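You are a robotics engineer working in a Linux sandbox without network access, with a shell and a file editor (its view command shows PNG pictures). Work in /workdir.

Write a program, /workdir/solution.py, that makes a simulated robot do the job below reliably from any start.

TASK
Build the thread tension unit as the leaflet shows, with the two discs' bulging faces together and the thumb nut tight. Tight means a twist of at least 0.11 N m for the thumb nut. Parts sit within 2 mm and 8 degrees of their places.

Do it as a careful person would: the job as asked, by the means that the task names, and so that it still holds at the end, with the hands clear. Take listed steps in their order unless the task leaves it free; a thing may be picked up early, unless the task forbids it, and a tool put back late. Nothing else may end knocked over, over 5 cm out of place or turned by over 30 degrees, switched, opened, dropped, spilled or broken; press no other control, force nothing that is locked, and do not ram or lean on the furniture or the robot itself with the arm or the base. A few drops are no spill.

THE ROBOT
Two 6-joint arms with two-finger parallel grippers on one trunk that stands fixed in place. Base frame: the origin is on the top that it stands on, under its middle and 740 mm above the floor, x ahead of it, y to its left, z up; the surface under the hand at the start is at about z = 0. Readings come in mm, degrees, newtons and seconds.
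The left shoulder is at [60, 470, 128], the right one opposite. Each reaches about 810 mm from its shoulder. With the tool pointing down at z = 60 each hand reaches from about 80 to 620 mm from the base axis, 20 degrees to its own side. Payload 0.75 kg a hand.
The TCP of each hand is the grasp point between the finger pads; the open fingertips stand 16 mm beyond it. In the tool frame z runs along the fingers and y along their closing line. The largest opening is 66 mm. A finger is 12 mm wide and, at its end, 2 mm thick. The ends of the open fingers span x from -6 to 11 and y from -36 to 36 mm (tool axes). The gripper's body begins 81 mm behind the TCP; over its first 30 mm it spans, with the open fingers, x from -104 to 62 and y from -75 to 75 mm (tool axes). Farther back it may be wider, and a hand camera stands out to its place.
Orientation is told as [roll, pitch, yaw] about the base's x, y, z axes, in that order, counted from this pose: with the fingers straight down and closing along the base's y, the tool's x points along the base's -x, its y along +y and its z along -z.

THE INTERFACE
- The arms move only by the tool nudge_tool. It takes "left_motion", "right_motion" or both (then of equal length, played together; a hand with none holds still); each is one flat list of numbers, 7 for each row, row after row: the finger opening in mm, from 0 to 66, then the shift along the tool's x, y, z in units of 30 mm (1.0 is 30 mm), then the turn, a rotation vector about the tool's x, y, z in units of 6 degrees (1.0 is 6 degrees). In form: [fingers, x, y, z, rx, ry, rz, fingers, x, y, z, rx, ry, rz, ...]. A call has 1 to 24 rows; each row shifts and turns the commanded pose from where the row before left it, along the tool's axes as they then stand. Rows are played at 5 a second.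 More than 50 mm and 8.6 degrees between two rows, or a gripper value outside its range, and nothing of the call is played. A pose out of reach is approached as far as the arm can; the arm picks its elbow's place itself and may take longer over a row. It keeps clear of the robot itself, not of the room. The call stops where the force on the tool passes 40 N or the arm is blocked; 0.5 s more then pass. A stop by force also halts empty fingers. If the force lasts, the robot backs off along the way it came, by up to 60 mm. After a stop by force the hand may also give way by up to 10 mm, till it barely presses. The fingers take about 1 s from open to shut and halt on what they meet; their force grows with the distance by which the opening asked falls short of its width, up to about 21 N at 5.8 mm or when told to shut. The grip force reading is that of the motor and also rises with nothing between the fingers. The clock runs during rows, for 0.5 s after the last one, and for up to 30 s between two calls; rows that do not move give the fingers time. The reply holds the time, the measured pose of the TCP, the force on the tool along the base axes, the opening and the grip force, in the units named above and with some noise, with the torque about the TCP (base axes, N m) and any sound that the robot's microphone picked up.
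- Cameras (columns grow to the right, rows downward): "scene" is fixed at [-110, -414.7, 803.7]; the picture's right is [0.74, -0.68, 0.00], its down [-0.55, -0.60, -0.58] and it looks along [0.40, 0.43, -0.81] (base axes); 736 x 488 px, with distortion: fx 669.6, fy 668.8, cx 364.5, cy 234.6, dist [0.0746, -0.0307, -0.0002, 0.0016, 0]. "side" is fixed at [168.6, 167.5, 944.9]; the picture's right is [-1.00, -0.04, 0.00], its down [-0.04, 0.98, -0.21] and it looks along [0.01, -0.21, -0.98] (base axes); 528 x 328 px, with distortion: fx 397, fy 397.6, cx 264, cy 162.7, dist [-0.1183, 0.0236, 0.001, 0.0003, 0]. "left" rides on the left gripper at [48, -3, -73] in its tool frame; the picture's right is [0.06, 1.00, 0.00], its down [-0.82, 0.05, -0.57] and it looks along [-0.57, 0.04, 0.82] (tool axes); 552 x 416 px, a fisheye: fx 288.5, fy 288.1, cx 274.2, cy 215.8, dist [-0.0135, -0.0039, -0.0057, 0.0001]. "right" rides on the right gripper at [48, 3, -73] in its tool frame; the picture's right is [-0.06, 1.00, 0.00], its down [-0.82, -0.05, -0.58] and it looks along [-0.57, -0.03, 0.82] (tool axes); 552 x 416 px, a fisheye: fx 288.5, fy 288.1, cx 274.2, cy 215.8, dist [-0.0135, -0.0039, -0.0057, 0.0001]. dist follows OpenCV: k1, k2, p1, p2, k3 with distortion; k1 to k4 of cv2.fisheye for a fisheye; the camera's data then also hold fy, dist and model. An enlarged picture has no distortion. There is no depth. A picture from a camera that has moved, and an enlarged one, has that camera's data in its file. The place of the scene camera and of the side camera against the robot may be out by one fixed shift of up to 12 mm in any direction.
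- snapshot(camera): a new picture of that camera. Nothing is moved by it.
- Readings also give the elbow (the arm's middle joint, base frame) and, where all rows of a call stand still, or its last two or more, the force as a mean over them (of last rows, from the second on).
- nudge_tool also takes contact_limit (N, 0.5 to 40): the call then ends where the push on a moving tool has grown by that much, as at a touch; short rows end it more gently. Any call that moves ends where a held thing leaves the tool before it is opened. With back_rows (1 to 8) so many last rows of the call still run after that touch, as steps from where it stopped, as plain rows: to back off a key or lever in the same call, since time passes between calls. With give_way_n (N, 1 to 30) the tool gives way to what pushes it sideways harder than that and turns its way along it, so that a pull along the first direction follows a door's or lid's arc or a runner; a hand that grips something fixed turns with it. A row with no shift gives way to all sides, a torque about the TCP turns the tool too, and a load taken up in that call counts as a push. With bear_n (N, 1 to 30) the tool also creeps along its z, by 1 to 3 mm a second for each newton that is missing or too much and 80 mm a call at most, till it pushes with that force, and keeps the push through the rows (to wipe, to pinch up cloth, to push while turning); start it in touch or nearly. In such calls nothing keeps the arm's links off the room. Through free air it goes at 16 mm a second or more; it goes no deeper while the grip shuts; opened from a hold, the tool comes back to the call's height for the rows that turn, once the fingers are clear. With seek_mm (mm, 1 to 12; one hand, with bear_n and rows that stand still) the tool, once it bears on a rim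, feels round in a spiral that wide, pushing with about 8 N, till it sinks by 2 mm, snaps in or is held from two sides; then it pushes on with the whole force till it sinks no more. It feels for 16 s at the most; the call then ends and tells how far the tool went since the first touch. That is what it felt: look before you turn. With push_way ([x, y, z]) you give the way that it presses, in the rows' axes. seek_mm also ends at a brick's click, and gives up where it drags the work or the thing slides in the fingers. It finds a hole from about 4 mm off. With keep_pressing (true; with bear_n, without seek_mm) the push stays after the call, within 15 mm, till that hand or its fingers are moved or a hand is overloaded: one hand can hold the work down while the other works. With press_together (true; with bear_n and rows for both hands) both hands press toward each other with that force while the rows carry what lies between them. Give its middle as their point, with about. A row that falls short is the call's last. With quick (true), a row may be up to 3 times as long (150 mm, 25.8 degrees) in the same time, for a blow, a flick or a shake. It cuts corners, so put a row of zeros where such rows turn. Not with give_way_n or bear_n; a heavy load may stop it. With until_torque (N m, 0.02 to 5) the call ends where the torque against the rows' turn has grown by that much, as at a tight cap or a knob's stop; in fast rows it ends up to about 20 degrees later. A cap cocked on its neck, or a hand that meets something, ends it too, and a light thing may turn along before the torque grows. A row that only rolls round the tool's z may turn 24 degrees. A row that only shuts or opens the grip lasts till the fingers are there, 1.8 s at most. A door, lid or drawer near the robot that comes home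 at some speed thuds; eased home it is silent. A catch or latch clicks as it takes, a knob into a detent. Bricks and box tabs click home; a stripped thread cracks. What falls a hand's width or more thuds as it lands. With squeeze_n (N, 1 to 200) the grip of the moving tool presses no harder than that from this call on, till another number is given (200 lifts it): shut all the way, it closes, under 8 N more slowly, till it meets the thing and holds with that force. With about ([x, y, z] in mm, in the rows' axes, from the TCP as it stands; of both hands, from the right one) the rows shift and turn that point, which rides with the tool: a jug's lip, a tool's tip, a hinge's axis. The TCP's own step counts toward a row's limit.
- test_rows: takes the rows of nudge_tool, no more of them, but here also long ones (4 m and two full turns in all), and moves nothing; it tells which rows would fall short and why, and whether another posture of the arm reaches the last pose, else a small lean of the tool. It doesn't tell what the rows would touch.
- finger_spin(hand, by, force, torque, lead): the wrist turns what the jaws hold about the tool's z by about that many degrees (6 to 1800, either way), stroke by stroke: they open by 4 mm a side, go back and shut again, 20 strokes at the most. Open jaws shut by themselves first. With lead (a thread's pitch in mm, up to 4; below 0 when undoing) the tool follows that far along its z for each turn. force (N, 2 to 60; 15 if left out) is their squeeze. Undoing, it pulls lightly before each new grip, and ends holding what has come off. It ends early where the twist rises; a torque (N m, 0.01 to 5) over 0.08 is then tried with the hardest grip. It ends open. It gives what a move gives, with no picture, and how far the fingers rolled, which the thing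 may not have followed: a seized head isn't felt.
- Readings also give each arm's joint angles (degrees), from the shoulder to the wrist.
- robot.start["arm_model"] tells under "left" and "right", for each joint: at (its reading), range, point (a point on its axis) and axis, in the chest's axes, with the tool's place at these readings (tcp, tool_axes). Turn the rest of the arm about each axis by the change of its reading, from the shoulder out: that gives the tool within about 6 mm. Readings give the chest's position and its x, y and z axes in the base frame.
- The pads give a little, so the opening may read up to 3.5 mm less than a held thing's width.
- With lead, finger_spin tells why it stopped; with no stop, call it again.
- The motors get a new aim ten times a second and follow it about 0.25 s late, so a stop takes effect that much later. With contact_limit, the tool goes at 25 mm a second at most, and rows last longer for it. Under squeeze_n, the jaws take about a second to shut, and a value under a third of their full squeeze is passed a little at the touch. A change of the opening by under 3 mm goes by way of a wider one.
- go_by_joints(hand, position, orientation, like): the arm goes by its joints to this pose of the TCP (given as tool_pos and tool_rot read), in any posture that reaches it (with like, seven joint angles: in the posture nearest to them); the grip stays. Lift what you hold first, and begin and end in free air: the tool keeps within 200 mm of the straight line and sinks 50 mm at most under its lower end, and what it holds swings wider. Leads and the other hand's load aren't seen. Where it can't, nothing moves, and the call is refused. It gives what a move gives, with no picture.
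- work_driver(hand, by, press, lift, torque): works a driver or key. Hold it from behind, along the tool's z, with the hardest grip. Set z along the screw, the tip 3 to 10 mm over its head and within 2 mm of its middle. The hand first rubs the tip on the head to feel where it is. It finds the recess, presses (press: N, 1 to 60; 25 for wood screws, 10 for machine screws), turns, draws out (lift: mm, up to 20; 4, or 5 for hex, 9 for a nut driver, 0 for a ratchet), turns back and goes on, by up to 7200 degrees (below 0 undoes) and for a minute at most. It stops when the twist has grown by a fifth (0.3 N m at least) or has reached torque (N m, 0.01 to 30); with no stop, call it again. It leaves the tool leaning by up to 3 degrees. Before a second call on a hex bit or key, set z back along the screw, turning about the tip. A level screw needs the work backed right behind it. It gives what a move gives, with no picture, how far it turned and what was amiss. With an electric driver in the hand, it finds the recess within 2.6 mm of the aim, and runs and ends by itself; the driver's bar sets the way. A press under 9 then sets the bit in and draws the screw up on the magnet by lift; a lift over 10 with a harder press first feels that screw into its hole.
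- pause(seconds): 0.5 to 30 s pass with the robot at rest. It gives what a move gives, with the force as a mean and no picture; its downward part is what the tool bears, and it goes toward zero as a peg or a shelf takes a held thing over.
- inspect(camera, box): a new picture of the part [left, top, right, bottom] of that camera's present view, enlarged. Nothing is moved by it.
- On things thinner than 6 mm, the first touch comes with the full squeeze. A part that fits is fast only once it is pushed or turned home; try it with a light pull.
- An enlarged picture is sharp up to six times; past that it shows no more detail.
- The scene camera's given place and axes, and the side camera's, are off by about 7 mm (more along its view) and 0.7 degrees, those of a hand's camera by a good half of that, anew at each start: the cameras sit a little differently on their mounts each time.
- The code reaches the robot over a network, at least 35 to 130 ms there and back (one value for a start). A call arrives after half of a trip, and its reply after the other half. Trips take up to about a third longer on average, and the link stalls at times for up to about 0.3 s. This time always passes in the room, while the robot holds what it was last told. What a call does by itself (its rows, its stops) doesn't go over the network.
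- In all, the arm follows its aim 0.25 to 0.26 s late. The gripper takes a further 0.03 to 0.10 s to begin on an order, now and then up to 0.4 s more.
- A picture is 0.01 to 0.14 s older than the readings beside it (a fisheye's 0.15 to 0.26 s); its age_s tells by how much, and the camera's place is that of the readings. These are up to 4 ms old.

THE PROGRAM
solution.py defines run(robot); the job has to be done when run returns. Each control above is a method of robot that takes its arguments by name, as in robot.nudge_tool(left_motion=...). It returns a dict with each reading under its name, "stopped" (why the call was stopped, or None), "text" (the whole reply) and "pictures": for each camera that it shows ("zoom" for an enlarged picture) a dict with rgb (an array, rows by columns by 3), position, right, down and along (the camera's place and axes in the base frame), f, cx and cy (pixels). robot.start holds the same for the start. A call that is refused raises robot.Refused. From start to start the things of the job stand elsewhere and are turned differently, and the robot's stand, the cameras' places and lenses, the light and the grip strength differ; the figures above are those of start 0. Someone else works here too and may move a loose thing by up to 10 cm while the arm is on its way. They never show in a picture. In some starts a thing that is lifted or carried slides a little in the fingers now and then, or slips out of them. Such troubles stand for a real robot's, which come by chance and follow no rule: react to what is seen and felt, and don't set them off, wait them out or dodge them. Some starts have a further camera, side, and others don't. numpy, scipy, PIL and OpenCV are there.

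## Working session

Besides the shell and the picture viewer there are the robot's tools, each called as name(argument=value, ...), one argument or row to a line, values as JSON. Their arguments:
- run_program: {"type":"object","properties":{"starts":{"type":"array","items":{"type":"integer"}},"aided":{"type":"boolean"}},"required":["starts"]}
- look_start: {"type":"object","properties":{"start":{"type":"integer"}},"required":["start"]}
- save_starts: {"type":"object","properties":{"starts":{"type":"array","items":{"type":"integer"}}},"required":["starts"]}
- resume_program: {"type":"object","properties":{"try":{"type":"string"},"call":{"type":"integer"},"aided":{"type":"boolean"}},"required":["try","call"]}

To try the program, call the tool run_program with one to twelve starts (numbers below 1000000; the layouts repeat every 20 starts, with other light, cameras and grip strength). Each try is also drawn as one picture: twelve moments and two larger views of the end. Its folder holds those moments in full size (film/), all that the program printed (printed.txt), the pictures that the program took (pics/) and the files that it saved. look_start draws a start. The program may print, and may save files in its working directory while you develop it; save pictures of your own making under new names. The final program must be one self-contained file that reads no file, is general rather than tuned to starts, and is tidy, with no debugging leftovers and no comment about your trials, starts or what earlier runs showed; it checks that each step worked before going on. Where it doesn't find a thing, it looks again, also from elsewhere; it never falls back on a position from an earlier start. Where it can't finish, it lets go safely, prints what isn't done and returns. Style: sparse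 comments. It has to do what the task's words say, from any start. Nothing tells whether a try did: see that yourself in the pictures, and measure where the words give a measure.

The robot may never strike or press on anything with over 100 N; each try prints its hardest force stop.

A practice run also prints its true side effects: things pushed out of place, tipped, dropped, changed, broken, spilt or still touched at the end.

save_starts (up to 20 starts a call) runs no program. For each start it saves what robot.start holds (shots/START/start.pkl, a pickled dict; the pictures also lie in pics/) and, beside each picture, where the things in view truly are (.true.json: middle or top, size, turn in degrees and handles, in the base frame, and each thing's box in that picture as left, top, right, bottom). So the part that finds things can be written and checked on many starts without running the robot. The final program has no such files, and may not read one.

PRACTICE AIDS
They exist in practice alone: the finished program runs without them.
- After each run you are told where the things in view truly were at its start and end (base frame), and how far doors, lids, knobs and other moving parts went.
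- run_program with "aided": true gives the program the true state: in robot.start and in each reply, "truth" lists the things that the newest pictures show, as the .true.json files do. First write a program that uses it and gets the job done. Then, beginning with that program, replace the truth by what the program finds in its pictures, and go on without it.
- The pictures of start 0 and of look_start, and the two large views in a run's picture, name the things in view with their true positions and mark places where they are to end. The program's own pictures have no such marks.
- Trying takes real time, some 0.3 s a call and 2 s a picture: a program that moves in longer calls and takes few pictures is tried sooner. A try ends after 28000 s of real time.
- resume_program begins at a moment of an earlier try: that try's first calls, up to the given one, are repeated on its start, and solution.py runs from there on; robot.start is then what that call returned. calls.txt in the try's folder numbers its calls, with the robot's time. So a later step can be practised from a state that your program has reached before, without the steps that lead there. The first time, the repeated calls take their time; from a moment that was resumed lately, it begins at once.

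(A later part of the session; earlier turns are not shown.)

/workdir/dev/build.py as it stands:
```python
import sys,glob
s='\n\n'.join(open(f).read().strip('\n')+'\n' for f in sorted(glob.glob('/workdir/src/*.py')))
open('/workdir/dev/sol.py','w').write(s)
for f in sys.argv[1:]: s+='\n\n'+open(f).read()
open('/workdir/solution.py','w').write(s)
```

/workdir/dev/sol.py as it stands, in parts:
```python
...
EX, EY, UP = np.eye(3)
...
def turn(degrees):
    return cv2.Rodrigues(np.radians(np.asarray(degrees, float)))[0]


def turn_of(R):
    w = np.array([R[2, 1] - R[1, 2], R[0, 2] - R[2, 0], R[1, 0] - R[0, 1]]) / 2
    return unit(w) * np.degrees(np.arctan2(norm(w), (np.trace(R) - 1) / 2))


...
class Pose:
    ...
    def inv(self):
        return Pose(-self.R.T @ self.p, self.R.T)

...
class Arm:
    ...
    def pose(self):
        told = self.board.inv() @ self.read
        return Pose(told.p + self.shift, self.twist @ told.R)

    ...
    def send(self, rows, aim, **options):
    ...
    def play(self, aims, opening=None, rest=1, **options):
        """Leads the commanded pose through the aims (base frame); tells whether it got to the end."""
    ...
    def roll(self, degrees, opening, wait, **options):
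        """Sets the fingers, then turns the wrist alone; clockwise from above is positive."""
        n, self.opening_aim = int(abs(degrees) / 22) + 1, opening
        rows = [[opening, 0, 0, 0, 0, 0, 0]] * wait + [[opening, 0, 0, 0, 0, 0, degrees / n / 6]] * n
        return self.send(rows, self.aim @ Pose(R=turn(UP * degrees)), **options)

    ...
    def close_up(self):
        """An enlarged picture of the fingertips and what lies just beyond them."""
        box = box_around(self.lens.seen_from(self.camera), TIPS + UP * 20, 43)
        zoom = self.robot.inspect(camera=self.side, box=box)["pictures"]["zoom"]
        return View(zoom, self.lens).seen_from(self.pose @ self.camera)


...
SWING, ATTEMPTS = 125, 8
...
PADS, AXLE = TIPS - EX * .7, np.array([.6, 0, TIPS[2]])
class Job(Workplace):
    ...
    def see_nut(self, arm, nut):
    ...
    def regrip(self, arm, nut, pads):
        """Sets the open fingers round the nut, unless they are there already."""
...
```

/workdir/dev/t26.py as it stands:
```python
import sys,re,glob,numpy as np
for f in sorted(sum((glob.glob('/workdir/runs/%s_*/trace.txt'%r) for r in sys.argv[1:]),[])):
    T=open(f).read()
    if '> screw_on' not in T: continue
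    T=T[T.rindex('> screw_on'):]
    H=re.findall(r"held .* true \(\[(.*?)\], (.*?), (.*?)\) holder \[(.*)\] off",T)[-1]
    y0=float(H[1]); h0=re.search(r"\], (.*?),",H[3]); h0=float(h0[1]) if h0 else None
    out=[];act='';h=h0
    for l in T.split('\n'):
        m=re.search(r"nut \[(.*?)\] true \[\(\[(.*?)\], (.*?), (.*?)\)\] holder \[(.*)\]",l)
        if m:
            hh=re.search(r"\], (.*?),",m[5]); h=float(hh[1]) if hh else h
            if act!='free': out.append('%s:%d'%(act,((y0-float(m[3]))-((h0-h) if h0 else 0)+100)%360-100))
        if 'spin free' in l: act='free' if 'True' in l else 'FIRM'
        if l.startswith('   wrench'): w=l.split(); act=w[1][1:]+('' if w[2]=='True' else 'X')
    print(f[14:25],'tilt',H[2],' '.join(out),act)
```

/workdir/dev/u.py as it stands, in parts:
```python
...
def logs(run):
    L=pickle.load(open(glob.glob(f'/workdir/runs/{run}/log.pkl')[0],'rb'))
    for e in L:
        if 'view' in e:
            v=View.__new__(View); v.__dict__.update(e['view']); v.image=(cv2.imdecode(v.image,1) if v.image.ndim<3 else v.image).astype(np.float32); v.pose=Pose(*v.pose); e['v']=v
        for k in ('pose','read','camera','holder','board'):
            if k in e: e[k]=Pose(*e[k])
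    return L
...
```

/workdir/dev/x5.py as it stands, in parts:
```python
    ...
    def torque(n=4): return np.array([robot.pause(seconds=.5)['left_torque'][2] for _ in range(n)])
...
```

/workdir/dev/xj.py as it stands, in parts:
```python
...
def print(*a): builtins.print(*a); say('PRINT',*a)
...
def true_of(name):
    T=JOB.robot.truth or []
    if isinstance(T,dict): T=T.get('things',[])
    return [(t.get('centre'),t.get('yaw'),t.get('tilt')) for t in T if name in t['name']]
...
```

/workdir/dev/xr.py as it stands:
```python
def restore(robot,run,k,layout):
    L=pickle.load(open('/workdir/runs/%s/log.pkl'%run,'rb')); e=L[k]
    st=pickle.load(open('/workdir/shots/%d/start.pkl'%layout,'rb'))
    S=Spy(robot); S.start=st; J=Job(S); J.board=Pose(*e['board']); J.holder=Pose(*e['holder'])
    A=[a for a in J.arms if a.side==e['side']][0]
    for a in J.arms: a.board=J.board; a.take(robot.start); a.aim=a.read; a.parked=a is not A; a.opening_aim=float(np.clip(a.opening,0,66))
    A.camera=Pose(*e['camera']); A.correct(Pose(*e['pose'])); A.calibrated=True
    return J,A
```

run_program(
  starts=[41,43,44,45,46,49,51,53,59,75],
  aided=true,
)

```text
start 41: the program ran to its end; ended at 582 s after 343 calls; force stops 0; side effects: none; picture: runs/025_start41/film.png
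truly, at the start (base frame, mm): tension disc middle [270.0, -125.0, 21.0], turned -90.0 degrees; tension disc middle [260.0, 195.0, 21.0], turned -90.0 degrees; spring cup middle [325.0, -50.0, 21.0], turned -90.0 degrees; beehive spring middle [404.0, 120.0, 20.0], turned 88.0 degrees; stop washer middle [370.0, -135.0, 20.0], turned -90.0 degrees; numbered dial middle [316.0, 190.0, 18.0], turned -23.0 degrees; thumb nut middle [469.0, -133.0, 18.0], turned 126.0 degrees; tension stud holder middle [320.0, 70.0, 51.0], turned -90.0 degrees; tension unit job board middle [345.0, 70.0, 13.0], turned -90.0 degrees; tension unit leaflet middle [617.0, 100.0, 133.0], turned -91.0 degrees
truly, at the end (base frame, mm): tension disc middle [322.0, 73.0, 48.0], turned -82.0 degrees; tension disc middle [321.0, 74.0, 50.0], turned -112.0 degrees; spring cup middle [322.0, 73.0, 56.0], turned -68.0 degrees; stop washer middle [322.0, 74.0, 73.0], turned -71.0 degrees; numbered dial middle [321.0, 74.0, 73.0], turned -37.0 degrees; thumb nut middle [322.0, 74.0, 86.0], turned 132.0 degrees; white mailer left inner wall middle [183.0, -666.0, 2.0], turned to 0.0 degrees (shut 90.0, open 0.0); white mailer left wall top middle [183.0, -695.0, 2.0], turned to 0.0 degrees (shut 90.0, open 0.0); white mailer left back ear middle [262.0, -731.0, 2.0], turned to 0.0 degrees (shut 90.0, open 0.0); white mailer left lid wing middle [343.0, -744.0, 2.0], turned to 0.0 degrees (shut 90.0, open 0.0); white mailer left outer wall middle [183.0, -725.0, 2.0], turned to -0.0 degrees (shut 90.0, open 0.0); white mailer left front ear middle [104.0, -732.0, 2.0], turned to -0.0 degrees (shut 90.0, open 0.0); white mailer lid middle [342.0, -835.0, 2.0], turned to -0.0 degrees (shut 90.0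, open 0.0); white mailer back wall middle [263.0, -835.0, 2.0], turned to -0.0 degrees (shut 90.0, open 0.0); white mailer tuck flap middle [417.0, -835.0, 2.0], turned to -0.0 degrees (shut 90.0, open 0.0)
truly, parts that move: white mailer left inner wall turns from 90 (shut) to 0 (open) degrees: 0 at the start, 0 to 0 on the way, 0 at the end; white mailer left wall top turns from 90 (shut) to 0 (open) degrees: 0 at the start, 0 to 0 on the way, 0 at the end; white mailer left back ear turns from 90 (shut) to 0 (open) degrees: 0 at the start, 0 to 0 on the way, 0 at the end; white mailer left lid wing turns from 90 (shut) to 0 (open) degrees: 0 at the start, 0 to 0 on the way, 0 at the end; white mailer left outer wall turns from 90 (shut) to 0 (open) degrees: -0 at the start, -0 to -0 on the way, -0 at the end; white mailer left front ear turns from 90 (shut) to 0 (open) degrees: -0 at the start, -0 to -0 on the way, -0 at the end; white mailer lid turns from 90 (shut) to 0 (open) degrees: -0 at the start, -0 to -0 on the way, -0 at the end; white mailer back wall turns from 90 (shut) to 0 (open) degrees: -0 at the start, -0 to -0 on the way, -0 at the end
Once more, as the dial is not where it was seen.
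The unit is built, and the thumb nut took a twist of 0.160 N m.
left 0 pics 106 t 582 real 1003

start 43: the program ran to its end; ended at 478 s after 276 calls; force stops 0; side effects: none; picture: runs/025_start43/film.png
truly, at the start (base frame, mm): tension disc middle [220.0, -225.0, 21.0], turned -90.0 degrees; tension disc middle [210.0, 95.0, 21.0], turned -90.0 degrees; spring cup middle [275.0, -150.0, 21.0], turned -90.0 degrees; beehive spring middle [164.0, -23.0, 20.0], turned 127.0 degrees; stop washer middle [320.0, -235.0, 20.0], turned -90.0 degrees; numbered dial middle [355.0, -58.0, 18.0], turned -131.0 degrees; thumb nut middle [361.0, -141.0, 18.0], turned -52.0 degrees
truly, at the end (base frame, mm): tension disc middle [272.0, -35.0, 48.0], turned -88.0 degrees; tension disc middle [272.0, -35.0, 50.0], turned -88.0 degrees; spring cup middle [272.0, -35.0, 56.0], turned -90.0 degrees; beehive spring middle [272.0, -35.0, 63.0], turned 113.0 degrees; stop washer middle [272.0, -35.0, 73.0], turned -77.0 degrees; numbered dial middle [272.0, -35.0, 73.0], turned -105.0 degrees; thumb nut middle [272.0, -35.0, 86.0], turned 74.0 degrees; white mailer left inner wall middle [133.0, -766.0, 2.0], turned to 0.0 degrees (shut 90.0, open 0.0); white mailer left lid wing middle [293.0, -844.0, 2.0], turned to 0.0 degrees (shut 90.0, open 0.0); white mailer left back ear middle [212.0, -831.0, 2.0], turned to 0.0 degrees (shut 90.0, open 0.0); white mailer left wall top middle [133.0, -795.0, 2.0], turned to 0.0 degrees (shut 90.0, open 0.0)
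truly, parts that move: white mailer left inner wall turns from 90 (shut) to 0 (open) degrees: 0 at the start, 0 to 0 on the way, 0 at the end; white mailer left lid wing turns from 90 (shut) to 0 (open) degrees: 0 at the start, 0 to 0 on the way, 0 at the end; white mailer left back ear turns from 90 (shut) to 0 (open) degrees: 0 at the start, 0 to 0 on the way, 0 at the end; white mailer left wall top turns from 90 (shut) to 0 (open) degrees: 0 at the start, 0 to 0 on the way, 0 at the end
The unit is built, and the thumb nut took a twist of 0.115 N m.
left 0 pics 98 t 478 real 902

start 44: the program ran to its end; ended at 518 s after 299 calls; force stops 0; side effects: none; picture: runs/025_start44/film.png
truly, at the start (base frame, mm): tension disc middle [220.0, -125.0, 21.0], turned -90.0 degrees; tension disc middle [210.0, 195.0, 21.0], turned -90.0 degrees; spring cup middle [275.0, -50.0, 21.0], turned -90.0 degrees; beehive spring middle [208.0, 87.0, 20.0], turned 156.0 degrees; stop washer middle [320.0, -135.0, 20.0], turned -90.0 degrees; numbered dial middle [280.0, 227.0, 18.0], turned 6.0 degrees; thumb nut middle [395.0, 179.0, 18.0], turned 51.0 degrees; tension stud holder middle [270.0, 70.0, 51.0], turned -90.0 degrees; tension unit job board middle [295.0, 70.0, 13.0], turned -90.0 degrees; tension unit leaflet middle [562.0, 81.0, 133.0], turned -90.0 degrees
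truly, at the end (base frame, mm): tension disc middle [269.0, 74.0, 48.0], turned -82.0 degrees; tension disc middle [269.0, 73.0, 50.0], turned -95.0 degrees; spring cup middle [269.0, 73.0, 56.0], turned -80.0 degrees; numbered dial middle [268.0, 74.0, 73.0], turned -16.0 degrees; thumb nut middle [269.0, 74.0, 86.0], turned -169.0 degrees; white mailer left inner wall middle [133.0, -666.0, 2.0], turned to 0.0 degrees (shut 90.0, open 0.0); white mailer left lid wing middle [293.0, -744.0, 2.0], turned to 0.0 degrees (shut 90.0, open 0.0); white mailer left back ear middle [212.0, -732.0, 2.0], turned to 0.0 degrees (shut 90.0, open 0.0); white mailer left wall top middle [133.0, -695.0, 2.0], turned to 0.0 degrees (shut 90.0, open 0.0); white mailer left outer wall middle [133.0, -725.0, 2.0], turned to -0.0 degrees (shut 90.0, open 0.0); white mailer lid middle [292.0, -835.0, 2.0], turned to -0.0 degrees (shut 90.0, open 0.0); white mailer tuck flap middle [367.0, -835.0, 2.0], turned to -0.0 degrees (shut 90.0, open 0.0); tension stud holder middle [269.0, 74.0, 51.0], turned -91.0 degrees
truly, parts that move: white mailer left lid wing turns from 90 (shut) to 0 (open) degrees: 0 at the start, 0 to 0 on the way, 0 at the end; white mailer left inner wall turns from 90 (shut) to 0 (open) degrees: 0 at the start, 0 to 0 on the way, 0 at the end; white mailer left back ear turns from 90 (shut) to 0 (open) degrees: 0 at the start, 0 to 0 on the way, 0 at the end; white mailer left wall top turns from 90 (shut) to 0 (open) degrees: 0 at the start, 0 to 0 on the way, 0 at the end; white mailer left outer wall turns from 90 (shut) to 0 (open) degrees: -0 at the start, -0 to -0 on the way, -0 at the end; white mailer tuck flap turns from 90 (shut) to 0 (open) degrees: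 -0 at the start, -0 to -0 on the way, -0 at the end; white mailer lid turns from 90 (shut) to 0 (open) degrees: -0 at the start, -0 to -0 on the way, -0 at the end
The unit is built, and the thumb nut took a twist of 0.160 N m.
left 0 pics 87 t 518 real 916

start 45: the program ran to its end; ended at 443 s after 261 calls; force stops 0; side effects: none; picture: runs/025_start45/film.png
truly, at the start (base frame, mm): tension disc middle [220.0, -175.0, 21.0], turned -90.0 degrees; tension disc middle [210.0, 145.0, 21.0], turned -90.0 degrees; spring cup middle [275.0, -100.0, 21.0], turned -90.0 degrees; beehive spring middle [368.0, 8.0, 20.0], turned -154.0 degrees; stop washer middle [320.0, -185.0, 20.0], turned -90.0 degrees; numbered dial middle [403.0, 111.0, 18.0], turned 1.0 degrees; thumb nut middle [221.0, 216.0, 18.0], turned -156.0 degrees; tension stud holder middle [270.0, 20.0, 51.0], turned -90.0 degrees; tension unit job board middle [295.0, 20.0, 13.0], turned -90.0 degrees; tension unit leaflet middle [571.0, 18.0, 133.0], turned -90.0 degrees
truly, at the end (base frame, mm): tension disc middle [270.0, 22.0, 48.0], turned -80.0 degrees; tension disc middle [270.0, 22.0, 50.0], turned -97.0 degrees; spring cup middle [270.0, 22.0, 56.0], turned -84.0 degrees; numbered dial middle [271.0, 22.0, 73.0], turned 23.0 degrees; thumb nut middle [270.0, 22.0, 86.0], turned -55.0 degrees; white mailer left inner wall middle [133.0, -716.0, 2.0], turned to 0.0 degrees (shut 90.0, open 0.0); white mailer left lid wing middle [293.0, -794.0, 2.0], turned to 0.0 degrees (shut 90.0, open 0.0); white mailer left back ear middle [212.0, -782.0, 2.0], turned to 0.0 degrees (shut 90.0, open 0.0); white mailer left wall top middle [133.0, -745.0, 2.0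], turned to 0.0 degrees (shut 90.0, open 0.0); white mailer left outer wall middle [133.0, -775.0, 2.0], turned to -0.0 degrees (shut 90.0, open 0.0)
truly, parts that move: white mailer left inner wall turns from 90 (shut) to 0 (open) degrees: 0 at the start, 0 to 0 on the way, 0 at the end; white mailer left lid wing turns from 90 (shut) to 0 (open) degrees: 0 at the start, 0 to 0 on the way, 0 at the end; white mailer left back ear turns from 90 (shut) to 0 (open) degrees: 0 at the start, 0 to 0 on the way, 0 at the end; white mailer left wall top turns from 90 (shut) to 0 (open) degrees: 0 at the start, 0 to 0 on the way, 0 at the end; white mailer left outer wall turns from 90 (shut) to 0 (open) degrees: -0 at the start, -0 to -0 on the way, -0 at the end
The unit is built, and the thumb nut took a twist of 0.140 N m.
left 0 pics 89 t 443 real 847

start 46: the program ran to its end; ended at 461 s after 262 calls; force stops 0; side effects: none; picture: runs/025_start46/film.png
truly, at the start (base frame, mm): tension disc middle [170.0, -175.0, 21.0], turned -90.0 degrees; tension disc middle [160.0, 145.0, 21.0], turned -90.0 degrees; spring cup middle [225.0, -100.0, 21.0], turned -90.0 degrees; beehive spring middle [255.0, 284.0, 20.0], turned -128.0 degrees; stop washer middle [270.0, -185.0, 20.0], turned -90.0 degrees; numbered dial middle [290.0, 182.0, 18.0], turned 135.0 degrees; thumb nut middle [177.0, 239.0, 18.0], turned -104.0 degrees; tension unit leaflet middle [515.0, 20.0, 133.0], turned -90.0 degrees; tension stud holder middle [220.0, 20.0, 51.0], turned -90.0 degrees; tension unit job board middle [245.0, 20.0, 13.0], turned -90.0 degrees
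truly, at the end (base frame, mm): tension disc middle [219.0, 21.0, 48.0], turned -95.0 degrees; tension disc middle [220.0, 21.0, 50.0], turned -84.0 degrees; spring cup middle [220.0, 21.0, 56.0], turned -78.0 degrees; beehive spring middle [220.0, 21.0, 63.0], turned -152.0 degrees; numbered dial middle [220.0, 20.0, 73.0], turned 107.0 degrees; thumb nut middle [220.0, 21.0, 86.0], turned -14.0 degrees; white mailer left lid wing middle [243.0, -794.0, 2.0], turned to 0.0 degrees (shut 90.0, open 0.0); white mailer left back ear middle [162.0, -782.0, 2.0], turned to 0.0 degrees (shut 90.0, open 0.0); white mailer left inner wall middle [83.0, -716.0, 2.0], turned to 0.0 degrees (shut 90.0, open 0.0); white mailer left wall top middle [83.0, -745.0, 2.0], turned to 0.0 degrees (shut 90.0, open 0.0)
truly, parts that move: white mailer left lid wing turns from 90 (shut) to 0 (open) degrees: 0 at the start, 0 to 0 on the way, 0 at the end; white mailer left inner wall turns from 90 (shut) to 0 (open) degrees: 0 at the start, 0 to 0 on the way, 0 at the end; white mailer left back ear turns from 90 (shut) to 0 (open) degrees: 0 at the start, 0 to 0 on the way, 0 at the end; white mailer left wall top turns from 90 (shut) to 0 (open) degrees: 0 at the start, 0 to 0 on the way, 0 at the end
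The unit is built, and the thumb nut took a twist of 0.160 N m.
left 0 pics 82 t 461 real 810

start 49: the program ran to its end; ended at 478 s after 310 calls; force stops 0; side effects: none; picture: runs/025_start49/film.png
truly, at the start (base frame, mm): tension disc middle [170.0, -125.0, 21.0], turned -90.0 degrees; tension disc middle [160.0, 195.0, 21.0], turned -90.0 degrees; spring cup middle [225.0, -50.0, 21.0], turned -90.0 degrees; beehive spring middle [80.0, 185.0, 9.0], turned 110.0 degrees; stop washer middle [270.0, -135.0, 20.0], turned -90.0 degrees; numbered dial middle [104.0, 230.0, 18.0], turned 126.0 degrees; thumb nut middle [286.0, -29.0, 18.0], turned -19.0 degrees; tension stud holder middle [220.0, 70.0, 51.0], turned -90.0 degrees; tension unit job board middle [245.0, 70.0, 13.0], turned -90.0 degrees; tension unit leaflet middle [509.0, 99.0, 133.0], turned -90.0 degrees
truly, at the end (base frame, mm): tension disc middle [222.0, 72.0, 48.0], turned -90.0 degrees; tension disc middle [222.0, 72.0, 50.0], turned -82.0 degrees; spring cup middle [221.0, 72.0, 56.0], turned -83.0 degrees; beehive spring middle [221.0, 73.0, 63.0], turned -141.0 degrees; stop washer middle [222.0, 72.0, 73.0], turned -74.0 degrees; numbered dial middle [222.0, 72.0, 73.0], turned 133.0 degrees; thumb nut middle [222.0, 72.0, 86.0], turned 80.0 degrees; white mailer left lid wing middle [243.0, -744.0, 2.0], turned to 0.0 degrees (shut 90.0, open 0.0); white mailer left back ear middle [162.0, -732.0, 2.0], turned to 0.0 degrees (shut 90.0, open 0.0); white mailer left inner wall middle [83.0, -666.0, 2.0], turned to 0.0 degrees (shut 90.0, open 0.0); white mailer left wall top middle [83.0, -695.0, 2.0], turned to 0.0 degrees (shut 90.0, open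 0.0); white mailer left outer wall middle [83.0, -725.0, 2.0], turned to -0.0 degrees (shut 90.0, open 0.0); tension unit leaflet middle [509.0, 99.0, 133.0], turned -90.0 degrees; white mailer tuck flap middle [317.0, -835.0, 2.0], turned to -0.0 degrees (shut 90.0, open 0.0); white mailer lid middle [242.0, -835.0, 2.0], turned to -0.0 degrees (shut 90.0, open 0.0)
truly, parts that move: white mailer left lid wing turns from 90 (shut) to 0 (open) degrees: 0 at the start, 0 to 0 on the way, 0 at the end; white mailer left back ear turns from 90 (shut) to 0 (open) degrees: 0 at the start, 0 to 0 on the way, 0 at the end; white mailer left inner wall turns from 90 (shut) to 0 (open) degrees: 0 at the start, 0 to 0 on the way, 0 at the end; white mailer left wall top turns from 90 (shut) to 0 (open) degrees: 0 at the start, 0 to 0 on the way, 0 at the end; white mailer left outer wall turns from 90 (shut) to 0 (open) degrees: -0 at the start, -0 to -0 on the way, -0 at the end; white mailer tuck flap turns from 90 (shut) to 0 (open) degrees: -0 at the start, -0 to -0 on the way, -0 at the end; white mailer lid turns from 90 (shut) to 0 (open) degrees: -0 at the start, -0 to -0 on the way, -0 at the end
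Once more, as the lower disc is not where it was seen.
The unit is built, and the thumb nut took a twist of 0.160 N m.
left 0 pics 125 t 478 real 941

start 51: the program ran to its end; ended at 481 s after 284 calls; force stops 0; side effects: none; picture: runs/025_start51/film.png
truly, at the start (base frame, mm): tension disc middle [270.0, -125.0, 21.0], turned -90.0 degrees; tension disc middle [260.0, 195.0, 21.0], turned -90.0 degrees; spring cup middle [325.0, -50.0, 21.0], turned -90.0 degrees; beehive spring middle [357.0, 352.0, 20.0], turned -144.0 degrees; stop washer middle [370.0, -135.0, 20.0], turned -90.0 degrees; numbered dial middle [397.0, -46.0, 18.0], turned -32.0 degrees; thumb nut middle [402.0, -154.0, 18.0], turned 13.0 degrees; tension stud holder middle [320.0, 70.0, 51.0], turned -90.0 degrees; tension unit job board middle [345.0, 70.0, 13.0], turned -90.0 degrees; tension unit leaflet middle [611.0, 86.0, 133.0], turned -90.0 degrees
truly, at the end (base frame, mm): tension disc middle [323.0, 73.0, 48.0], turned -79.0 degrees; tension disc middle [323.0, 72.0, 50.0], turned -85.0 degrees; spring cup middle [323.0, 73.0, 56.0], turned -85.0 degrees; beehive spring middle [322.0, 73.0, 63.0], turned -171.0 degrees; stop washer middle [323.0, 73.0, 73.0], turned -33.0 degrees; numbered dial middle [323.0, 73.0, 73.0], turned -10.0 degrees; thumb nut middle [323.0, 73.0, 86.0], turned 42.0 degrees; white mailer left inner wall middle [183.0, -666.0, 2.0], turned to 0.0 degrees (shut 90.0, open 0.0); white mailer left back ear middle [262.0, -732.0, 2.0], turned to 0.0 degrees (shut 90.0, open 0.0); white mailer left lid wing middle [343.0, -744.0, 2.0], turned to 0.0 degrees (shut 90.0, open 0.0); white mailer left wall top middle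 [183.0, -695.0, 2.0], turned to 0.0 degrees (shut 90.0, open 0.0); white mailer left outer wall middle [183.0, -725.0, 2.0], turned to -0.0 degrees (shut 90.0, open 0.0); white mailer left front ear middle [103.0, -732.0, 2.0], turned to -0.0 degrees (shut 90.0, open 0.0); white mailer lid middle [342.0, -835.0, 2.0], turned to -0.0 degrees (shut 90.0, open 0.0); white mailer back wall middle [263.0, -835.0, 2.0], turned to -0.0 degrees (shut 90.0, open 0.0); white mailer tuck flap middle [417.0, -835.0, 2.0], turned to -0.0 degrees (shut 90.0, open 0.0)
truly, parts that move: white mailer left inner wall turns from 90 (shut) to 0 (open) degrees: 0 at the start, 0 to 0 on the way, 0 at the end; white mailer left wall top turns from 90 (shut) to 0 (open) degrees: 0 at the start, 0 to 0 on the way, 0 at the end; white mailer left back ear turns from 90 (shut) to 0 (open) degrees: 0 at the start, 0 to 0 on the way, 0 at the end; white mailer left lid wing turns from 90 (shut) to 0 (open) degrees: 0 at the start, 0 to 0 on the way, 0 at the end; white mailer left outer wall turns from 90 (shut) to 0 (open) degrees: -0 at the start, -0 to -0 on the way, -0 at the end; white mailer left front ear turns from 90 (shut) to 0 (open) degrees: -0 at the start, -0 to -0 on the way, -0 at the end; white mailer lid turns from 90 (shut) to 0 (open) degrees: -0 at the start, -0 to -0 on the way, -0 at the end; white mailer back wall turns from 90 (shut) to 0 (open) degrees: -0 at the start, -0 to -0 on the way, -0 at the end
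The unit is built, and the thumb nut took a twist of 0.160 N m.
left 0 pics 94 t 481 real 867

start 53: the program ran to its end; ended at 512 s after 320 calls; force stops 0; side effects: none; picture: runs/025_start53/film.png
truly, at the start (base frame, mm): tension disc middle [170.0, -125.0, 21.0], turned -90.0 degrees; tension disc middle [160.0, 195.0, 21.0], turned -90.0 degrees; spring cup middle [225.0, -50.0, 21.0], turned -90.0 degrees; beehive spring middle [272.0, 347.0, 20.0], turned -43.0 degrees; stop washer middle [270.0, -135.0, 20.0], turned -90.0 degrees; numbered dial middle [309.0, -69.0, 18.0], turned -79.0 degrees; thumb nut middle [280.0, 102.0, 18.0], turned -93.0 degrees; tension unit leaflet middle [514.0, 86.0, 133.0], turned -90.0 degrees; tension stud holder middle [220.0, 70.0, 51.0], turned -90.0 degrees; tension unit job board middle [245.0, 70.0, 13.0], turned -90.0 degrees
truly, at the end (base frame, mm): tension disc middle [219.0, 71.0, 48.0], turned -95.0 degrees; tension disc middle [220.0, 70.0, 50.0], turned -81.0 degrees; spring cup middle [220.0, 70.0, 56.0], turned -84.0 degrees; beehive spring middle [219.0, 70.0, 63.0], turned -82.0 degrees; stop washer middle [219.0, 71.0, 73.0], turned -81.0 degrees; numbered dial middle [219.0, 71.0, 73.0], turned -72.0 degrees; thumb nut middle [220.0, 71.0, 86.0], turned 120.0 degrees; white mailer left lid wing middle [243.0, -744.0, 2.0], turned to 0.0 degrees (shut 90.0, open 0.0); white mailer left back ear middle [162.0, -732.0, 2.0], turned to 0.0 degrees (shut 90.0, open 0.0); white mailer left inner wall middle [83.0, -666.0, 2.0], turned to 0.0 degrees (shut 90.0, open 0.0); white mailer left wall top middle [83.0, -695.0, 2.0], turned to 0.0 degrees (shut 90.0,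 open 0.0); white mailer left outer wall middle [83.0, -725.0, 2.0], turned to -0.0 degrees (shut 90.0, open 0.0); white mailer tuck flap middle [317.0, -835.0, 2.0], turned to -0.0 degrees (shut 90.0, open 0.0); white mailer lid middle [242.0, -835.0, 2.0], turned to -0.0 degrees (shut 90.0, open 0.0); tension unit leaflet middle [514.0, 86.0, 133.0], turned -90.0 degrees
truly, parts that move: white mailer left lid wing turns from 90 (shut) to 0 (open) degrees: 0 at the start, 0 to 0 on the way, 0 at the end; white mailer left back ear turns from 90 (shut) to 0 (open) degrees: 0 at the start, 0 to 0 on the way, 0 at the end; white mailer left inner wall turns from 90 (shut) to 0 (open) degrees: 0 at the start, 0 to 0 on the way, 0 at the end; white mailer left wall top turns from 90 (shut) to 0 (open) degrees: 0 at the start, 0 to 0 on the way, 0 at the end; white mailer left outer wall turns from 90 (shut) to 0 (open) degrees: -0 at the start, -0 to -0 on the way, -0 at the end; white mailer tuck flap turns from 90 (shut) to 0 (open) degrees: -0 at the start, -0 to -0 on the way, -0 at the end; white mailer lid turns from 90 (shut) to 0 (open) degrees: -0 at the start, -0 to -0 on the way, -0 at the end
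Once more, as the lower disc is not where it was seen.
Once more, as the spring did not go over the stud.
The unit is built, and the thumb nut took a twist of 0.115 N m.
left 0 pics 139 t 512 real 995

start 59: the program ran to its end; ended at 489 s after 279 calls; force stops 0; side effects: none; picture: runs/025_start59/film.png
truly, at the start (base frame, mm): tension disc middle [220.0, -125.0, 21.0], turned -90.0 degrees; tension disc middle [210.0, 195.0, 21.0], turned -90.0 degrees; spring cup middle [275.0, -50.0, 21.0], turned -90.0 degrees; beehive spring middle [151.0, 262.0, 20.0], turned 108.0 degrees; stop washer middle [320.0, -135.0, 20.0], turned -90.0 degrees; numbered dial middle [154.0, 51.0, 18.0], turned -82.0 degrees; thumb nut middle [284.0, -127.0, 18.0], turned -36.0 degrees; tension stud holder middle [270.0, 70.0, 51.0], turned -90.0 degrees; tension unit job board middle [295.0, 70.0, 13.0], turned -90.0 degrees; tension unit leaflet middle [565.0, 70.0, 133.0], turned -90.0 degrees
truly, at the end (base frame, mm): tension disc middle [274.0, 75.0, 48.0], turned -75.0 degrees; tension disc middle [274.0, 75.0, 50.0], turned -85.0 degrees; spring cup middle [274.0, 76.0, 56.0], turned -70.0 degrees; numbered dial middle [273.0, 76.0, 73.0], turned -66.0 degrees; thumb nut middle [274.0, 75.0, 86.0], turned -10.0 degrees; white mailer left inner wall middle [133.0, -666.0, 2.0], turned to 0.0 degrees (shut 90.0, open 0.0); white mailer left lid wing middle [293.0, -744.0, 2.0], turned to 0.0 degrees (shut 90.0, open 0.0); white mailer left back ear middle [212.0, -732.0, 2.0], turned to 0.0 degrees (shut 90.0, open 0.0); white mailer left wall top middle [133.0, -695.0, 2.0], turned to 0.0 degrees (shut 90.0, open 0.0); white mailer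 left outer wall middle [133.0, -725.0, 2.0], turned to -0.0 degrees (shut 90.0, open 0.0); tension stud holder middle [274.0, 75.0, 51.0], turned -84.0 degrees; white mailer lid middle [292.0, -835.0, 2.0], turned to -0.0 degrees (shut 90.0, open 0.0); white mailer tuck flap middle [367.0, -835.0, 2.0], turned to -0.0 degrees (shut 90.0, open 0.0)
truly, parts that move: white mailer left lid wing turns from 90 (shut) to 0 (open) degrees: 0 at the start, 0 to 0 on the way, 0 at the end; white mailer left inner wall turns from 90 (shut) to 0 (open) degrees: 0 at the start, 0 to 0 on the way, 0 at the end; white mailer left back ear turns from 90 (shut) to 0 (open) degrees: 0 at the start, 0 to 0 on the way, 0 at the end; white mailer left wall top turns from 90 (shut) to 0 (open) degrees: 0 at the start, 0 to 0 on the way, 0 at the end; white mailer left outer wall turns from 90 (shut) to 0 (open) degrees: -0 at the start, -0 to -0 on the way, -0 at the end; white mailer tuck flap turns from 90 (shut) to 0 (open) degrees: -0 at the start, -0 to -0 on the way, -0 at the end; white mailer lid turns from 90 (shut) to 0 (open) degrees: -0 at the start, -0 to -0 on the way, -0 at the end; white mailer left front ear turns from 90 (shut) to 0 (open) degrees: -0 at the start, -0 to -0 on the way, -0 at the end
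The unit is built, and the thumb nut took a twist of 0.160 N m.
left 0 pics 89 t 489 real 871

start 75: the program ran to its end; ended at 431 s after 261 calls; force stops 0; side effects: none; picture: runs/025_start75/film.png
truly, at the start (base frame, mm): tension disc middle [170.0, -125.0, 21.0], turned -90.0 degrees; tension disc middle [160.0, 195.0, 21.0], turned -90.0 degrees; spring cup middle [225.0, -50.0, 21.0], turned -90.0 degrees; beehive spring middle [267.0, 289.0, 20.0], turned 36.0 degrees; stop washer middle [270.0, -135.0, 20.0], turned -90.0 degrees; numbered dial middle [222.0, 147.0, 18.0], turned 121.0 degrees; thumb nut middle [335.0, 149.0, 18.0], turned 64.0 degrees; tension unit leaflet middle [520.0, 99.0, 133.0], turned -89.0 degrees; tension stud holder middle [220.0, 70.0, 51.0], turned -90.0 degrees; tension unit job board middle [245.0, 70.0, 13.0], turned -90.0 degrees
truly, at the end (base frame, mm): tension disc middle [224.0, 74.0, 48.0], turned -87.0 degrees; tension disc middle [223.0, 74.0, 50.0], turned -79.0 degrees; spring cup middle [223.0, 74.0, 56.0], turned -80.0 degrees; numbered dial middle [224.0, 74.0, 73.0], turned 142.0 degrees; thumb nut middle [223.0, 75.0, 86.0], turned -172.0 degrees; white mailer left lid wing middle [243.0, -744.0, 2.0], turned to 0.0 degrees (shut 90.0, open 0.0); white mailer left back ear middle [162.0, -732.0, 2.0], turned to 0.0 degrees (shut 90.0, open 0.0); white mailer left inner wall middle [83.0, -666.0, 2.0], turned to 0.0 degrees (shut 90.0, open 0.0); white mailer left wall top middle [83.0, -695.0, 2.0], turned to 0.0 degrees (shut 90.0, open 0.0); white mailer left outer wall middle [83.0, -725.0, 2.0], turned to -0.0 degrees (shut 90.0, open 0.0); white mailer tuck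 flap middle [317.0, -835.0, 2.0], turned to -0.0 degrees (shut 90.0, open 0.0)
truly, parts that move: white mailer left lid wing turns from 90 (shut) to 0 (open) degrees: 0 at the start, 0 to 0 on the way, 0 at the end; white mailer left back ear turns from 90 (shut) to 0 (open) degrees: 0 at the start, 0 to 0 on the way, 0 at the end; white mailer left inner wall turns from 90 (shut) to 0 (open) degrees: 0 at the start, 0 to 0 on the way, 0 at the end; white mailer left wall top turns from 90 (shut) to 0 (open) degrees: 0 at the start, 0 to 0 on the way, 0 at the end; white mailer left outer wall turns from 90 (shut) to 0 (open) degrees: -0 at the start, -0 to -0 on the way, -0 at the end; white mailer tuck flap turns from 90 (shut) to 0 (open) degrees: -0 at the start, -0 to -0 on the way, -0 at the end; white mailer lid turns from 90 (shut) to 0 (open) degrees: -0 at the start, -0 to -0 on the way, -0 at the end
The unit is built, and the thumb nut took a twist of 0.160 N m.
left 0 pics 88 t 431 real 804
```

```bash
cd /workdir && cp dev/sol.py dev/sol_025.py && python3 dev/t26.py 025; for s in 41 49 53; do echo "--- $s"; grep -B7 -A5 "PRINT Once more, as.*seen" runs/025_start$s/trace.txt | grep -v "^  >" | cut -c1-200; done;  grep -B12 -A14 "PRINT Once more, as the spring" runs/025_start53/trace.txt | cut -c1-200; grep -h -c "seated False" runs/025*/trace.txt | tr '\n' ' '; grep -h "TEXT\|SOUND" runs/02[45]*/trace.txt | cut -c1-100 | sort | uniq -c | sort -rn | head
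```

```text
025_start41 tilt 0 FIRM:15 .1:15 .115:15 .13:15 .14:16 .15:17 .15:17 .16
025_start43 tilt 0 FIRM:0 .1X:6 FIRM:11 .1:11 .115X:14 .115
025_start44 tilt 1 FIRM:-2 .1:1 .115:3 .13:4 .14:5 .15:13 .15:13 .16
025_start45 tilt 0 FIRM:10 .1:11 .115:12 .13:13 .14:14 .15X:16 .15X
025_start46 tilt 1 FIRM:34 .1:33 .115:33 .13:33 .14:34 .15:34 .15:34 .16
025_start49 tilt 0 FIRM:15 .1:16 .115:16 .13:16 .14:16 .15:16 .15:17 .16
025_start51 tilt 1 FIRM:1 .1:4 .115:8 .13:9 .14:9 .15:10 .15:10 .16
025_start53 tilt 2 FIRM:-5 .1:5 .115:6 .13X:8 .13X
025_start59 tilt 1 FIRM:4 .1:3 .115:6 .13:6 .14:8 .15:9 .15:11 .16
025_start75 tilt 0 FIRM:6 .1:5 .115:11 .13:12 .14:14 .15:15 .15:16 .16
--- 41
== dial t 215.4 call 147 at [ -2.05 120.82  11.  ]
   plan left roll 2 lean -0 True room 24
    land [ 1.22 -0.77  0.12]
    sight 0.45 n78 shift [7.43 0.46 1.1 ] [-0.72  1.23 -3.99] sd [1.   1.96 1.39 0.17 0.28 0.29]
    fit#59 recognise 0.27 at [-11.69 112.05  10.9 ] d [-7.45 -6.84 -0.1 ] tilt 0.1
PRINT Once more, as the dial is not where it was seen.
    slide miss [-2.39  1.22 -0.6 ] op 54.0
== dial t 228.5 call 153 at [0. 0. 0.]
   found [ 0.57 -0.57] {'lower disc': ([-49.0, -195.0, 19.0], 0.95), 'upper disc': ([-57.0, 127.0, 19.0], 0.91), 'dial': ([83.0, 127.0, 11.0], 1.0), 'thumb nut': ([150.0, -202.0, 11.0], 0.99), 'spring
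--- 49
    tips [-6.59 -0.84 24.84] 0.93
    sight 0.53 n164 shift [-7.62  4.18  2.84] [ 0.53 -0.26  0.75] sd [0.78 0.91 0.57 0.11 0.22 0.13]
    land [ 0.45 -2.59  4.14]
    sight 0.30 n66 shift [-9.11  4.45  2.36] [ 0.31 -0.16  0.29] sd [0.38 1.16 0.49 0.11 0.22 0.15]
    fit#34 recognise 0.59 at [-59.77 124.6   18.04] d [-0.11 -0.97 -0.96] tilt 0.2
PRINT Once more, as the lower disc is not where it was seen.
    slide miss [-2.08  2.51 -0.52] op 50.0
== lower disc t 34.9 call 44 at [0. 0. 0.]
   found [ 0.89 -0.04] {'lower disc': ([-49.0, -195.0, 19.0], 0.95), 'upper disc': ([-58.0, 128.0, 19.0], 0.87), 'thumb nut': ([67.0, -98.0, 11.0], 0.99), 'dial': ([-116.0, 160.0, 11.0], 0.98), 'sprin
--- 53
    tips [ 1.67 -1.71 13.03] 0.92
    sight 0.55 n172 shift [ 6.29 20.35 -0.14] [ 2.51 -1.13  2.08] sd [0.66 0.8  0.45 0.11 0.17 0.12]
    land [ 1.23 -2.93  3.56]
    sight 0.36 n71 shift [ 6.04 21.14 -1.22] [ 2.18 -1.15  1.34] sd [0.38 1.15 0.42 0.13 0.23 0.11]
    fit#35 recognise 0.58 at [-59.55 123.81  17.98] d [ 0.54 -0.45 -1.02] tilt 0.2
PRINT Once more, as the lower disc is not where it was seen.
    slide miss [-2.21  2.39  1.91] op 50.0
== lower disc t 37.3 call 45 at [0. 0. 0.]
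   found [ 0.45 -0.4 ] {'thumb nut': ([59.0, 31.0, 11.0], 1.0), 'dial': ([89.0, -141.0, 11.0], 1.0), 'upper disc': ([-59.0, 126.0, 19.0], 0.69), 'spring cup': ([6.0, -120.0, 16.0], 0.96), 'stop washer
    holder True [1.05 0.86] -0.1 z -1.76 [ 2.19 -1.3   1.79]
    land [-0.94 -0.11  0.77]
    land [ 0.56 -1.11  0.17]
    land [-0.34 -1.21  0.47]
    land [-0.55  0.89 -0.13]
    land [ 0.05  0.49 -0.13]
    fit#96 align 0.72 at [ 1.21 -1.96 87.89] d [ 1.2  -2.49 -4.79] tilt 0.4
    held [-0.34  0.12  5.25] axis [ 0.   -0.01] true ([221.0, 68.0, 98.0], -79.0, 1) holder [([220.0, 70.0, 51.0], -90.0, 0)] off [0.15 0.31 2.2 ]
    holder True [1.07 0.6 ] -0.0 z -1.90 [ 2.21 -1.3   1.79]
    dip 8.1 tips [-0.63  3.16 86.5 ]
    fit#97 thread 0.74 at [ 0.7   0.74 76.63] d [ 1.14 -2.29 -4.61] tilt 1.5
    held [-0.64  0.17  5.7 ] axis [ 0.   -0.01] true ([220.0, 70.0, 88.0], -79.0, 1) holder [([220.0, 70.0, 51.0], -90.0, 0)] off [-0.28  2.78 -9.22]
PRINT Once more, as the spring did not go over the stud.
  > recover call 161 t 192
    slide miss [-1.7  1.1 -0.5] op 14.4
  > survey call 162 t 194
   found [ 0.41 -0.49] {'thumb nut': ([59.0, 31.0, 11.0], 1.0), 'dial': ([89.0, -141.0, 11.0], 1.0), 'upper disc': ([-59.0, 126.0, 19.0], 0.69), 'spring cup': ([6.0, -120.0, 16.0], 0.96), 'stop washer
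== spring t 197.7 call 165 at [0. 0. 0.]
  > thread call 165 t 198
  > align call 165 t 198
    land [-1.85  0.22 -0.31]
    sight 0.51 n115 shift [ 6.28 20.63 -1.52] [ 2.29 -1.3   1.89] sd [0.34 0.42 0.35 0.1  0.13 0.13]
    fit#100 align 0.82 at [-0.47 -4.16 99.94] d [ 1.03 -2.14 -4.15] tilt 0.8
    held [-0.85  0.19  6.12] axis [ 0.   -0.01] true ([219.0, 66.0, 110.0], -79.0, 1) holder [([220.0, 70.0, 51.0], -90.0, 0)] off [-1.87 -1.09 13.68]
    holder True [ 0.79 -0.2 ] 0.0 z -1.89 [ 2.28 -1.29  1.89]
    land [1.69 0.56 0.69]
    land [-0.01  0.36 -0.01]
0 0 0 0 0 1 0 0 0 0 
```

```bash
cd /workdir && python3 - <<'E'
import sys; sys.path.insert(0,'/workdir/dev')
from u import *
for run in ('025_start53','025_start43'):
    L=logs(run); print(run,len(L)-1,L[-1]['call'],L[-1]['step'])
E
tail -12 runs/025_start53/calls.txt | cut -c1-150; awk '/> screw_on/{f=1} f' runs/025_start53/trace.txt | grep -v "fit#" | cut -c1-130 | tail -24
cat > dev/xt.py <<'E'
def run(robot):
    J,A=restore(robot,'025_start53',138,13)
    nut=J.holder.p+UP*80
    def yaw(): return true_of('thumb nut')[0][1],true_of('holder'),true_of('numbered dial')[0][1]
    def stroke(step,total,pads=PADS,dz=0,twist=.13,wait=6):
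        global nutp
        n=J.see_nut(A,nut); J.regrip(A,n+UP*dz,pads); y=yaw()
        A.roll(4,32,0); A.play([],0,rest=wait); t0=A.torque.copy(); g=J.robot.last[A.side+'_grip_force']; op=A.opening
        c=pads*(1,1,0); m=A.pose@pads-n
        rows=[];prev=A.aim
        for a in np.arange(step,total+1,step):
            P=A.aim@Pose(c-turn(UP*a)@c,turn(UP*a)); s=prev.inv()@P; prev=P
            rows.append([0,*(s.p/30),*(turn_of(s.R)/6)])
        ok=A.send(rows,prev,until_torque=twist); t1=A.torque.copy()
        A.roll(A.wrist-SWING,32,2); A.close_up()
        builtins.print('step',step,'dz',dz,'twist',twist,'taken',not ok,'grip',g,op,'tz %.2f'%(t1-t0)[2],'miss',m,y,'->',yaw()[0])
    stroke(3,36); stroke(3,36); stroke(1.5,30); stroke(8,48); stroke(8,48,twist=.14); stroke(3,36,dz=-2.5); stroke(3,36,dz=-2.5,twist=.14); stroke(3,36,dz=2.5);stroke(3,36,wait=12)
    stroke(3,36,pads=PADS+EX*1.5); stroke(3,36,pads=PADS-EX*1.5); stroke(8,48,dz=-2.5,twist=.15)
    for tw in (.1,.11,.12,.13): stroke(3,36,twist=tw)
E
python3 dev/build.py dev/xj.py dev/xr.py dev/xt.py
```

```text
025_start53 138 309 screw_on
025_start43 97 267 screw_on
309 487.0 s inspect
310 489.3 s nudge_tool
311 491.5 s nudge_tool
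312 493.8 s nudge_tool
313 496.0 s nudge_tool
314 497.3 s nudge_tool
315 499.6 s nudge_tool
316 504.2 s nudge_tool
317 505.8 s nudge_tool
318 507.5 s nudge_tool
319 508.9 s nudge_tool
320 512.4 s nudge_tool
    land [-0.21 -0.9  -0.39]
    STOP nudge_tool stopped in row 5 (left hand): the torque grew by the amount asked; the commanded pose is now the measured one
   wrench 0.1 True
   nut [ 0.58  1.75 80.17] true [([220.0, 70.0, 86.0], 126.0, 0)] holder [([220.0, 70.0, 51.0], -90.0, 0)]
    land [-1.    0.04 -0.48]
    land [-0.51  0.94  1.52]
    land [ 0.99  0.54 -0.98]
    land [ 0.3  -0.06 -2.48]
    land [0.8  0.34 0.72]
    STOP nudge_tool stopped in row 5 (left hand): the torque grew by the amount asked; the commanded pose is now the measured one
   wrench 0.115 True
   nut [ 0.67  1.81 80.18] true [([220.0, 70.0, 86.0], 125.0, 0)] holder [([220.0, 70.0, 51.0], -90.0, 0)]
    land [-0.11 -0.61  0.01]
   wrench 0.13 False
   nut [ 0.35  1.82 80.11] true [([220.0, 70.0, 86.0], 123.0, 0)] holder [([220.0, 70.0, 51.0], -90.0, 0)]
    land [ 0.97 -1.6   1.08]
    land [-0.83 -1.3  -0.62]
    land [ 0.46  0.8  -2.12]
    land [0.16 0.3  0.48]
   wrench 0.13 False
    slide miss [-0.5  0.8 -1. ] op 31.9
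  > leave call 318 t 508
PRINT The unit is built, and the thumb nut took a twist of 0.115 N m.
PRINT left 0 pics 139 t 512 real 995
```

resume_program(
  try="025_start53",
  call=309,
  aided=true,
)

```text
start 53: the program ran to its end; ended at 730 s after 133 calls; force stops 0; side effects: none; picture: runs/026_start53/film.png
truly, at the start (base frame, mm): tension disc middle [170.0, -125.0, 21.0], turned -90.0 degrees; tension disc middle [160.0, 195.0, 21.0], turned -90.0 degrees; spring cup middle [225.0, -50.0, 21.0], turned -90.0 degrees; beehive spring middle [272.0, 347.0, 20.0], turned -43.0 degrees; stop washer middle [270.0, -135.0, 20.0], turned -90.0 degrees; numbered dial middle [309.0, -69.0, 18.0], turned -79.0 degrees; thumb nut middle [280.0, 102.0, 18.0], turned -93.0 degrees; tension unit leaflet middle [514.0, 86.0, 133.0], turned -90.0 degrees; tension stud holder middle [220.0, 70.0, 51.0], turned -90.0 degrees; tension unit job board middle [245.0, 70.0, 13.0], turned -90.0 degrees
truly, at the end (base frame, mm): tension disc middle [216.0, 71.0, 48.0], turned -99.0 degrees; tension disc middle [216.0, 71.0, 50.0], turned -86.0 degrees; spring cup middle [216.0, 71.0, 56.0], turned -89.0 degrees; beehive spring middle [216.0, 71.0, 63.0], turned -90.0 degrees; stop washer middle [216.0, 71.0, 73.0], turned -91.0 degrees; numbered dial middle [216.0, 71.0, 73.0], turned -84.0 degrees; thumb nut middle [216.0, 71.0, 86.0], turned 103.0 degrees; tension stud holder middle [216.0, 71.0, 51.0], turned -95.0 degrees; tension unit job board middle [245.0, 70.0, 13.0], turned -90.0 degrees; tension unit leaflet middle [514.0, 86.0, 133.0], turned -90.0 degrees; white mailer left lid wing middle [243.0, -744.0, 2.0], turned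 to 0.0 degrees (shut 90.0, open 0.0); white mailer left back ear middle [162.0, -732.0, 2.0], turned to 0.0 degrees (shut 90.0, open 0.0); white mailer left inner wall middle [83.0, -666.0, 2.0], turned to 0.0 degrees (shut 90.0, open 0.0); white mailer left wall top middle [83.0, -695.0, 2.0], turned to 0.0 degrees (shut 90.0, open 0.0); white mailer left outer wall middle [83.0, -725.0, 2.0], turned to -0.0 degrees (shut 90.0, open 0.0); white mailer tuck flap middle [317.0, -835.0, 2.0], turned to -0.0 degrees (shut 90.0, open 0.0)
truly, parts that move: white mailer left lid wing turns from 90 (shut) to 0 (open) degrees: 0 at the start, 0 to 0 on the way, 0 at the end; white mailer left back ear turns from 90 (shut) to 0 (open) degrees: 0 at the start, 0 to 0 on the way, 0 at the end; white mailer left inner wall turns from 90 (shut) to 0 (open) degrees: 0 at the start, 0 to 0 on the way, 0 at the end; white mailer left wall top turns from 90 (shut) to 0 (open) degrees: 0 at the start, 0 to 0 on the way, 0 at the end; white mailer left outer wall turns from 90 (shut) to 0 (open) degrees: -0 at the start, -0 to -0 on the way, -0 at the end; white mailer tuck flap turns from 90 (shut) to 0 (open) degrees: -0 at the start, -0 to -0 on the way, -0 at the end; white mailer lid turns from 90 (shut) to 0 (open) degrees: -0 at the start, -0 to -0 on the way, -0 at the end
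step 3 dz 0 twist 0.13 taken False grip 21.2 16.7 tz 0.10 miss [0.47 0.21 4.82] (123.0, [([220.0, 70.0, 51.0], -90.0, 0)], -70.0) -> 120.0
step 3 dz 0 twist 0.13 taken False grip 21.0 16.7 tz 0.05 miss [0.51 0.59 4.96] (120.0, [([220.0, 71.0, 51.0], -91.0, 0)], -72.0) -> 118.0
step 1.5 dz 0 twist 0.13 taken False grip 20.6 16.7 tz 0.14 miss [0.34 0.24 5.31] (118.0, [([220.0, 71.0, 51.0], -91.0, 0)], -73.0) -> 115.0
step 8 dz 0 twist 0.13 taken True grip 21.0 16.8 tz -0.14 miss [0.19 0.13 4.43] (115.0, [([220.0, 71.0, 51.0], -91.0, 0)], -75.0) -> 115.0
step 8 dz 0 twist 0.14 taken True grip 21.0 16.8 tz -0.04 miss [0.65 0.81 3.4 ] (115.0, [([219.0, 71.0, 51.0], -91.0, 0)], -75.0) -> 114.0
step 3 dz -2.5 twist 0.13 taken False grip 21.3 16.8 tz 0.14 miss [0.89 0.74 1.47] (114.0, [([219.0, 71.0, 51.0], -91.0, 0)], -76.0) -> 113.0
step 3 dz -2.5 twist 0.14 taken True grip 21.4 16.8 tz -0.03 miss [0.52 0.57 1.28] (113.0, [([219.0, 71.0, 51.0], -91.0, 0)], -77.0) -> 111.0
step 3 dz 2.5 twist 0.13 taken False grip 21.1 16.9 tz 0.12 miss [0.52 0.98 7.03] (111.0, [([219.0, 71.0, 51.0], -91.0, 0)], -78.0) -> 110.0
step 3 dz 0 twist 0.13 taken True grip 21.0 16.8 tz -0.04 miss [1.08 1.25 4.19] (110.0, [([219.0, 71.0, 51.0], -91.0, 0)], -78.0) -> 109.0
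step 3 dz 0 twist 0.13 taken True grip 21.1 16.9 tz -0.05 miss [0.67 1.04 3.81] (109.0, [([219.0, 71.0, 51.0], -92.0, 0)], -79.0) -> 107.0
step 3 dz 0 twist 0.13 taken False grip 20.8 16.9 tz 0.15 miss [0.73 1.04 2.84] (107.0, [([217.0, 71.0, 51.0], -93.0, 0)], -81.0) -> 105.0
step 8 dz -2.5 twist 0.15 taken True grip 20.6 16.9 tz -0.06 miss [0.33 0.2  1.17] (105.0, [([216.0, 71.0, 51.0], -94.0, 0)], -83.0) -> 105.0
step 3 dz 0 twist 0.1 taken True grip 21.3 16.9 tz -0.11 miss [0.53 0.73 4.09] (105.0, [([216.0, 71.0, 51.0], -94.0, 0)], -83.0) -> 105.0
step 3 dz 0 twist 0.11 taken True grip 20.9 17.0 tz -0.09 miss [0.49 1.05 3.52] (105.0, [([216.0, 71.0, 51.0], -94.0, 0)], -83.0) -> 105.0
step 3 dz 0 twist 0.12 taken True grip 21.1 17.0 tz -0.08 miss [0.76 1.09 4.51] (105.0, [([216.0, 71.0, 51.0], -94.0, 0)], -83.0) -> 104.0
step 3 dz 0 twist 0.13 taken False grip 20.9 17.0 tz 0.15 miss [0.22 0.49 4.19] (104.0, [([216.0, 71.0, 51.0], -95.0, 0)], -84.0) -> 103.0
```

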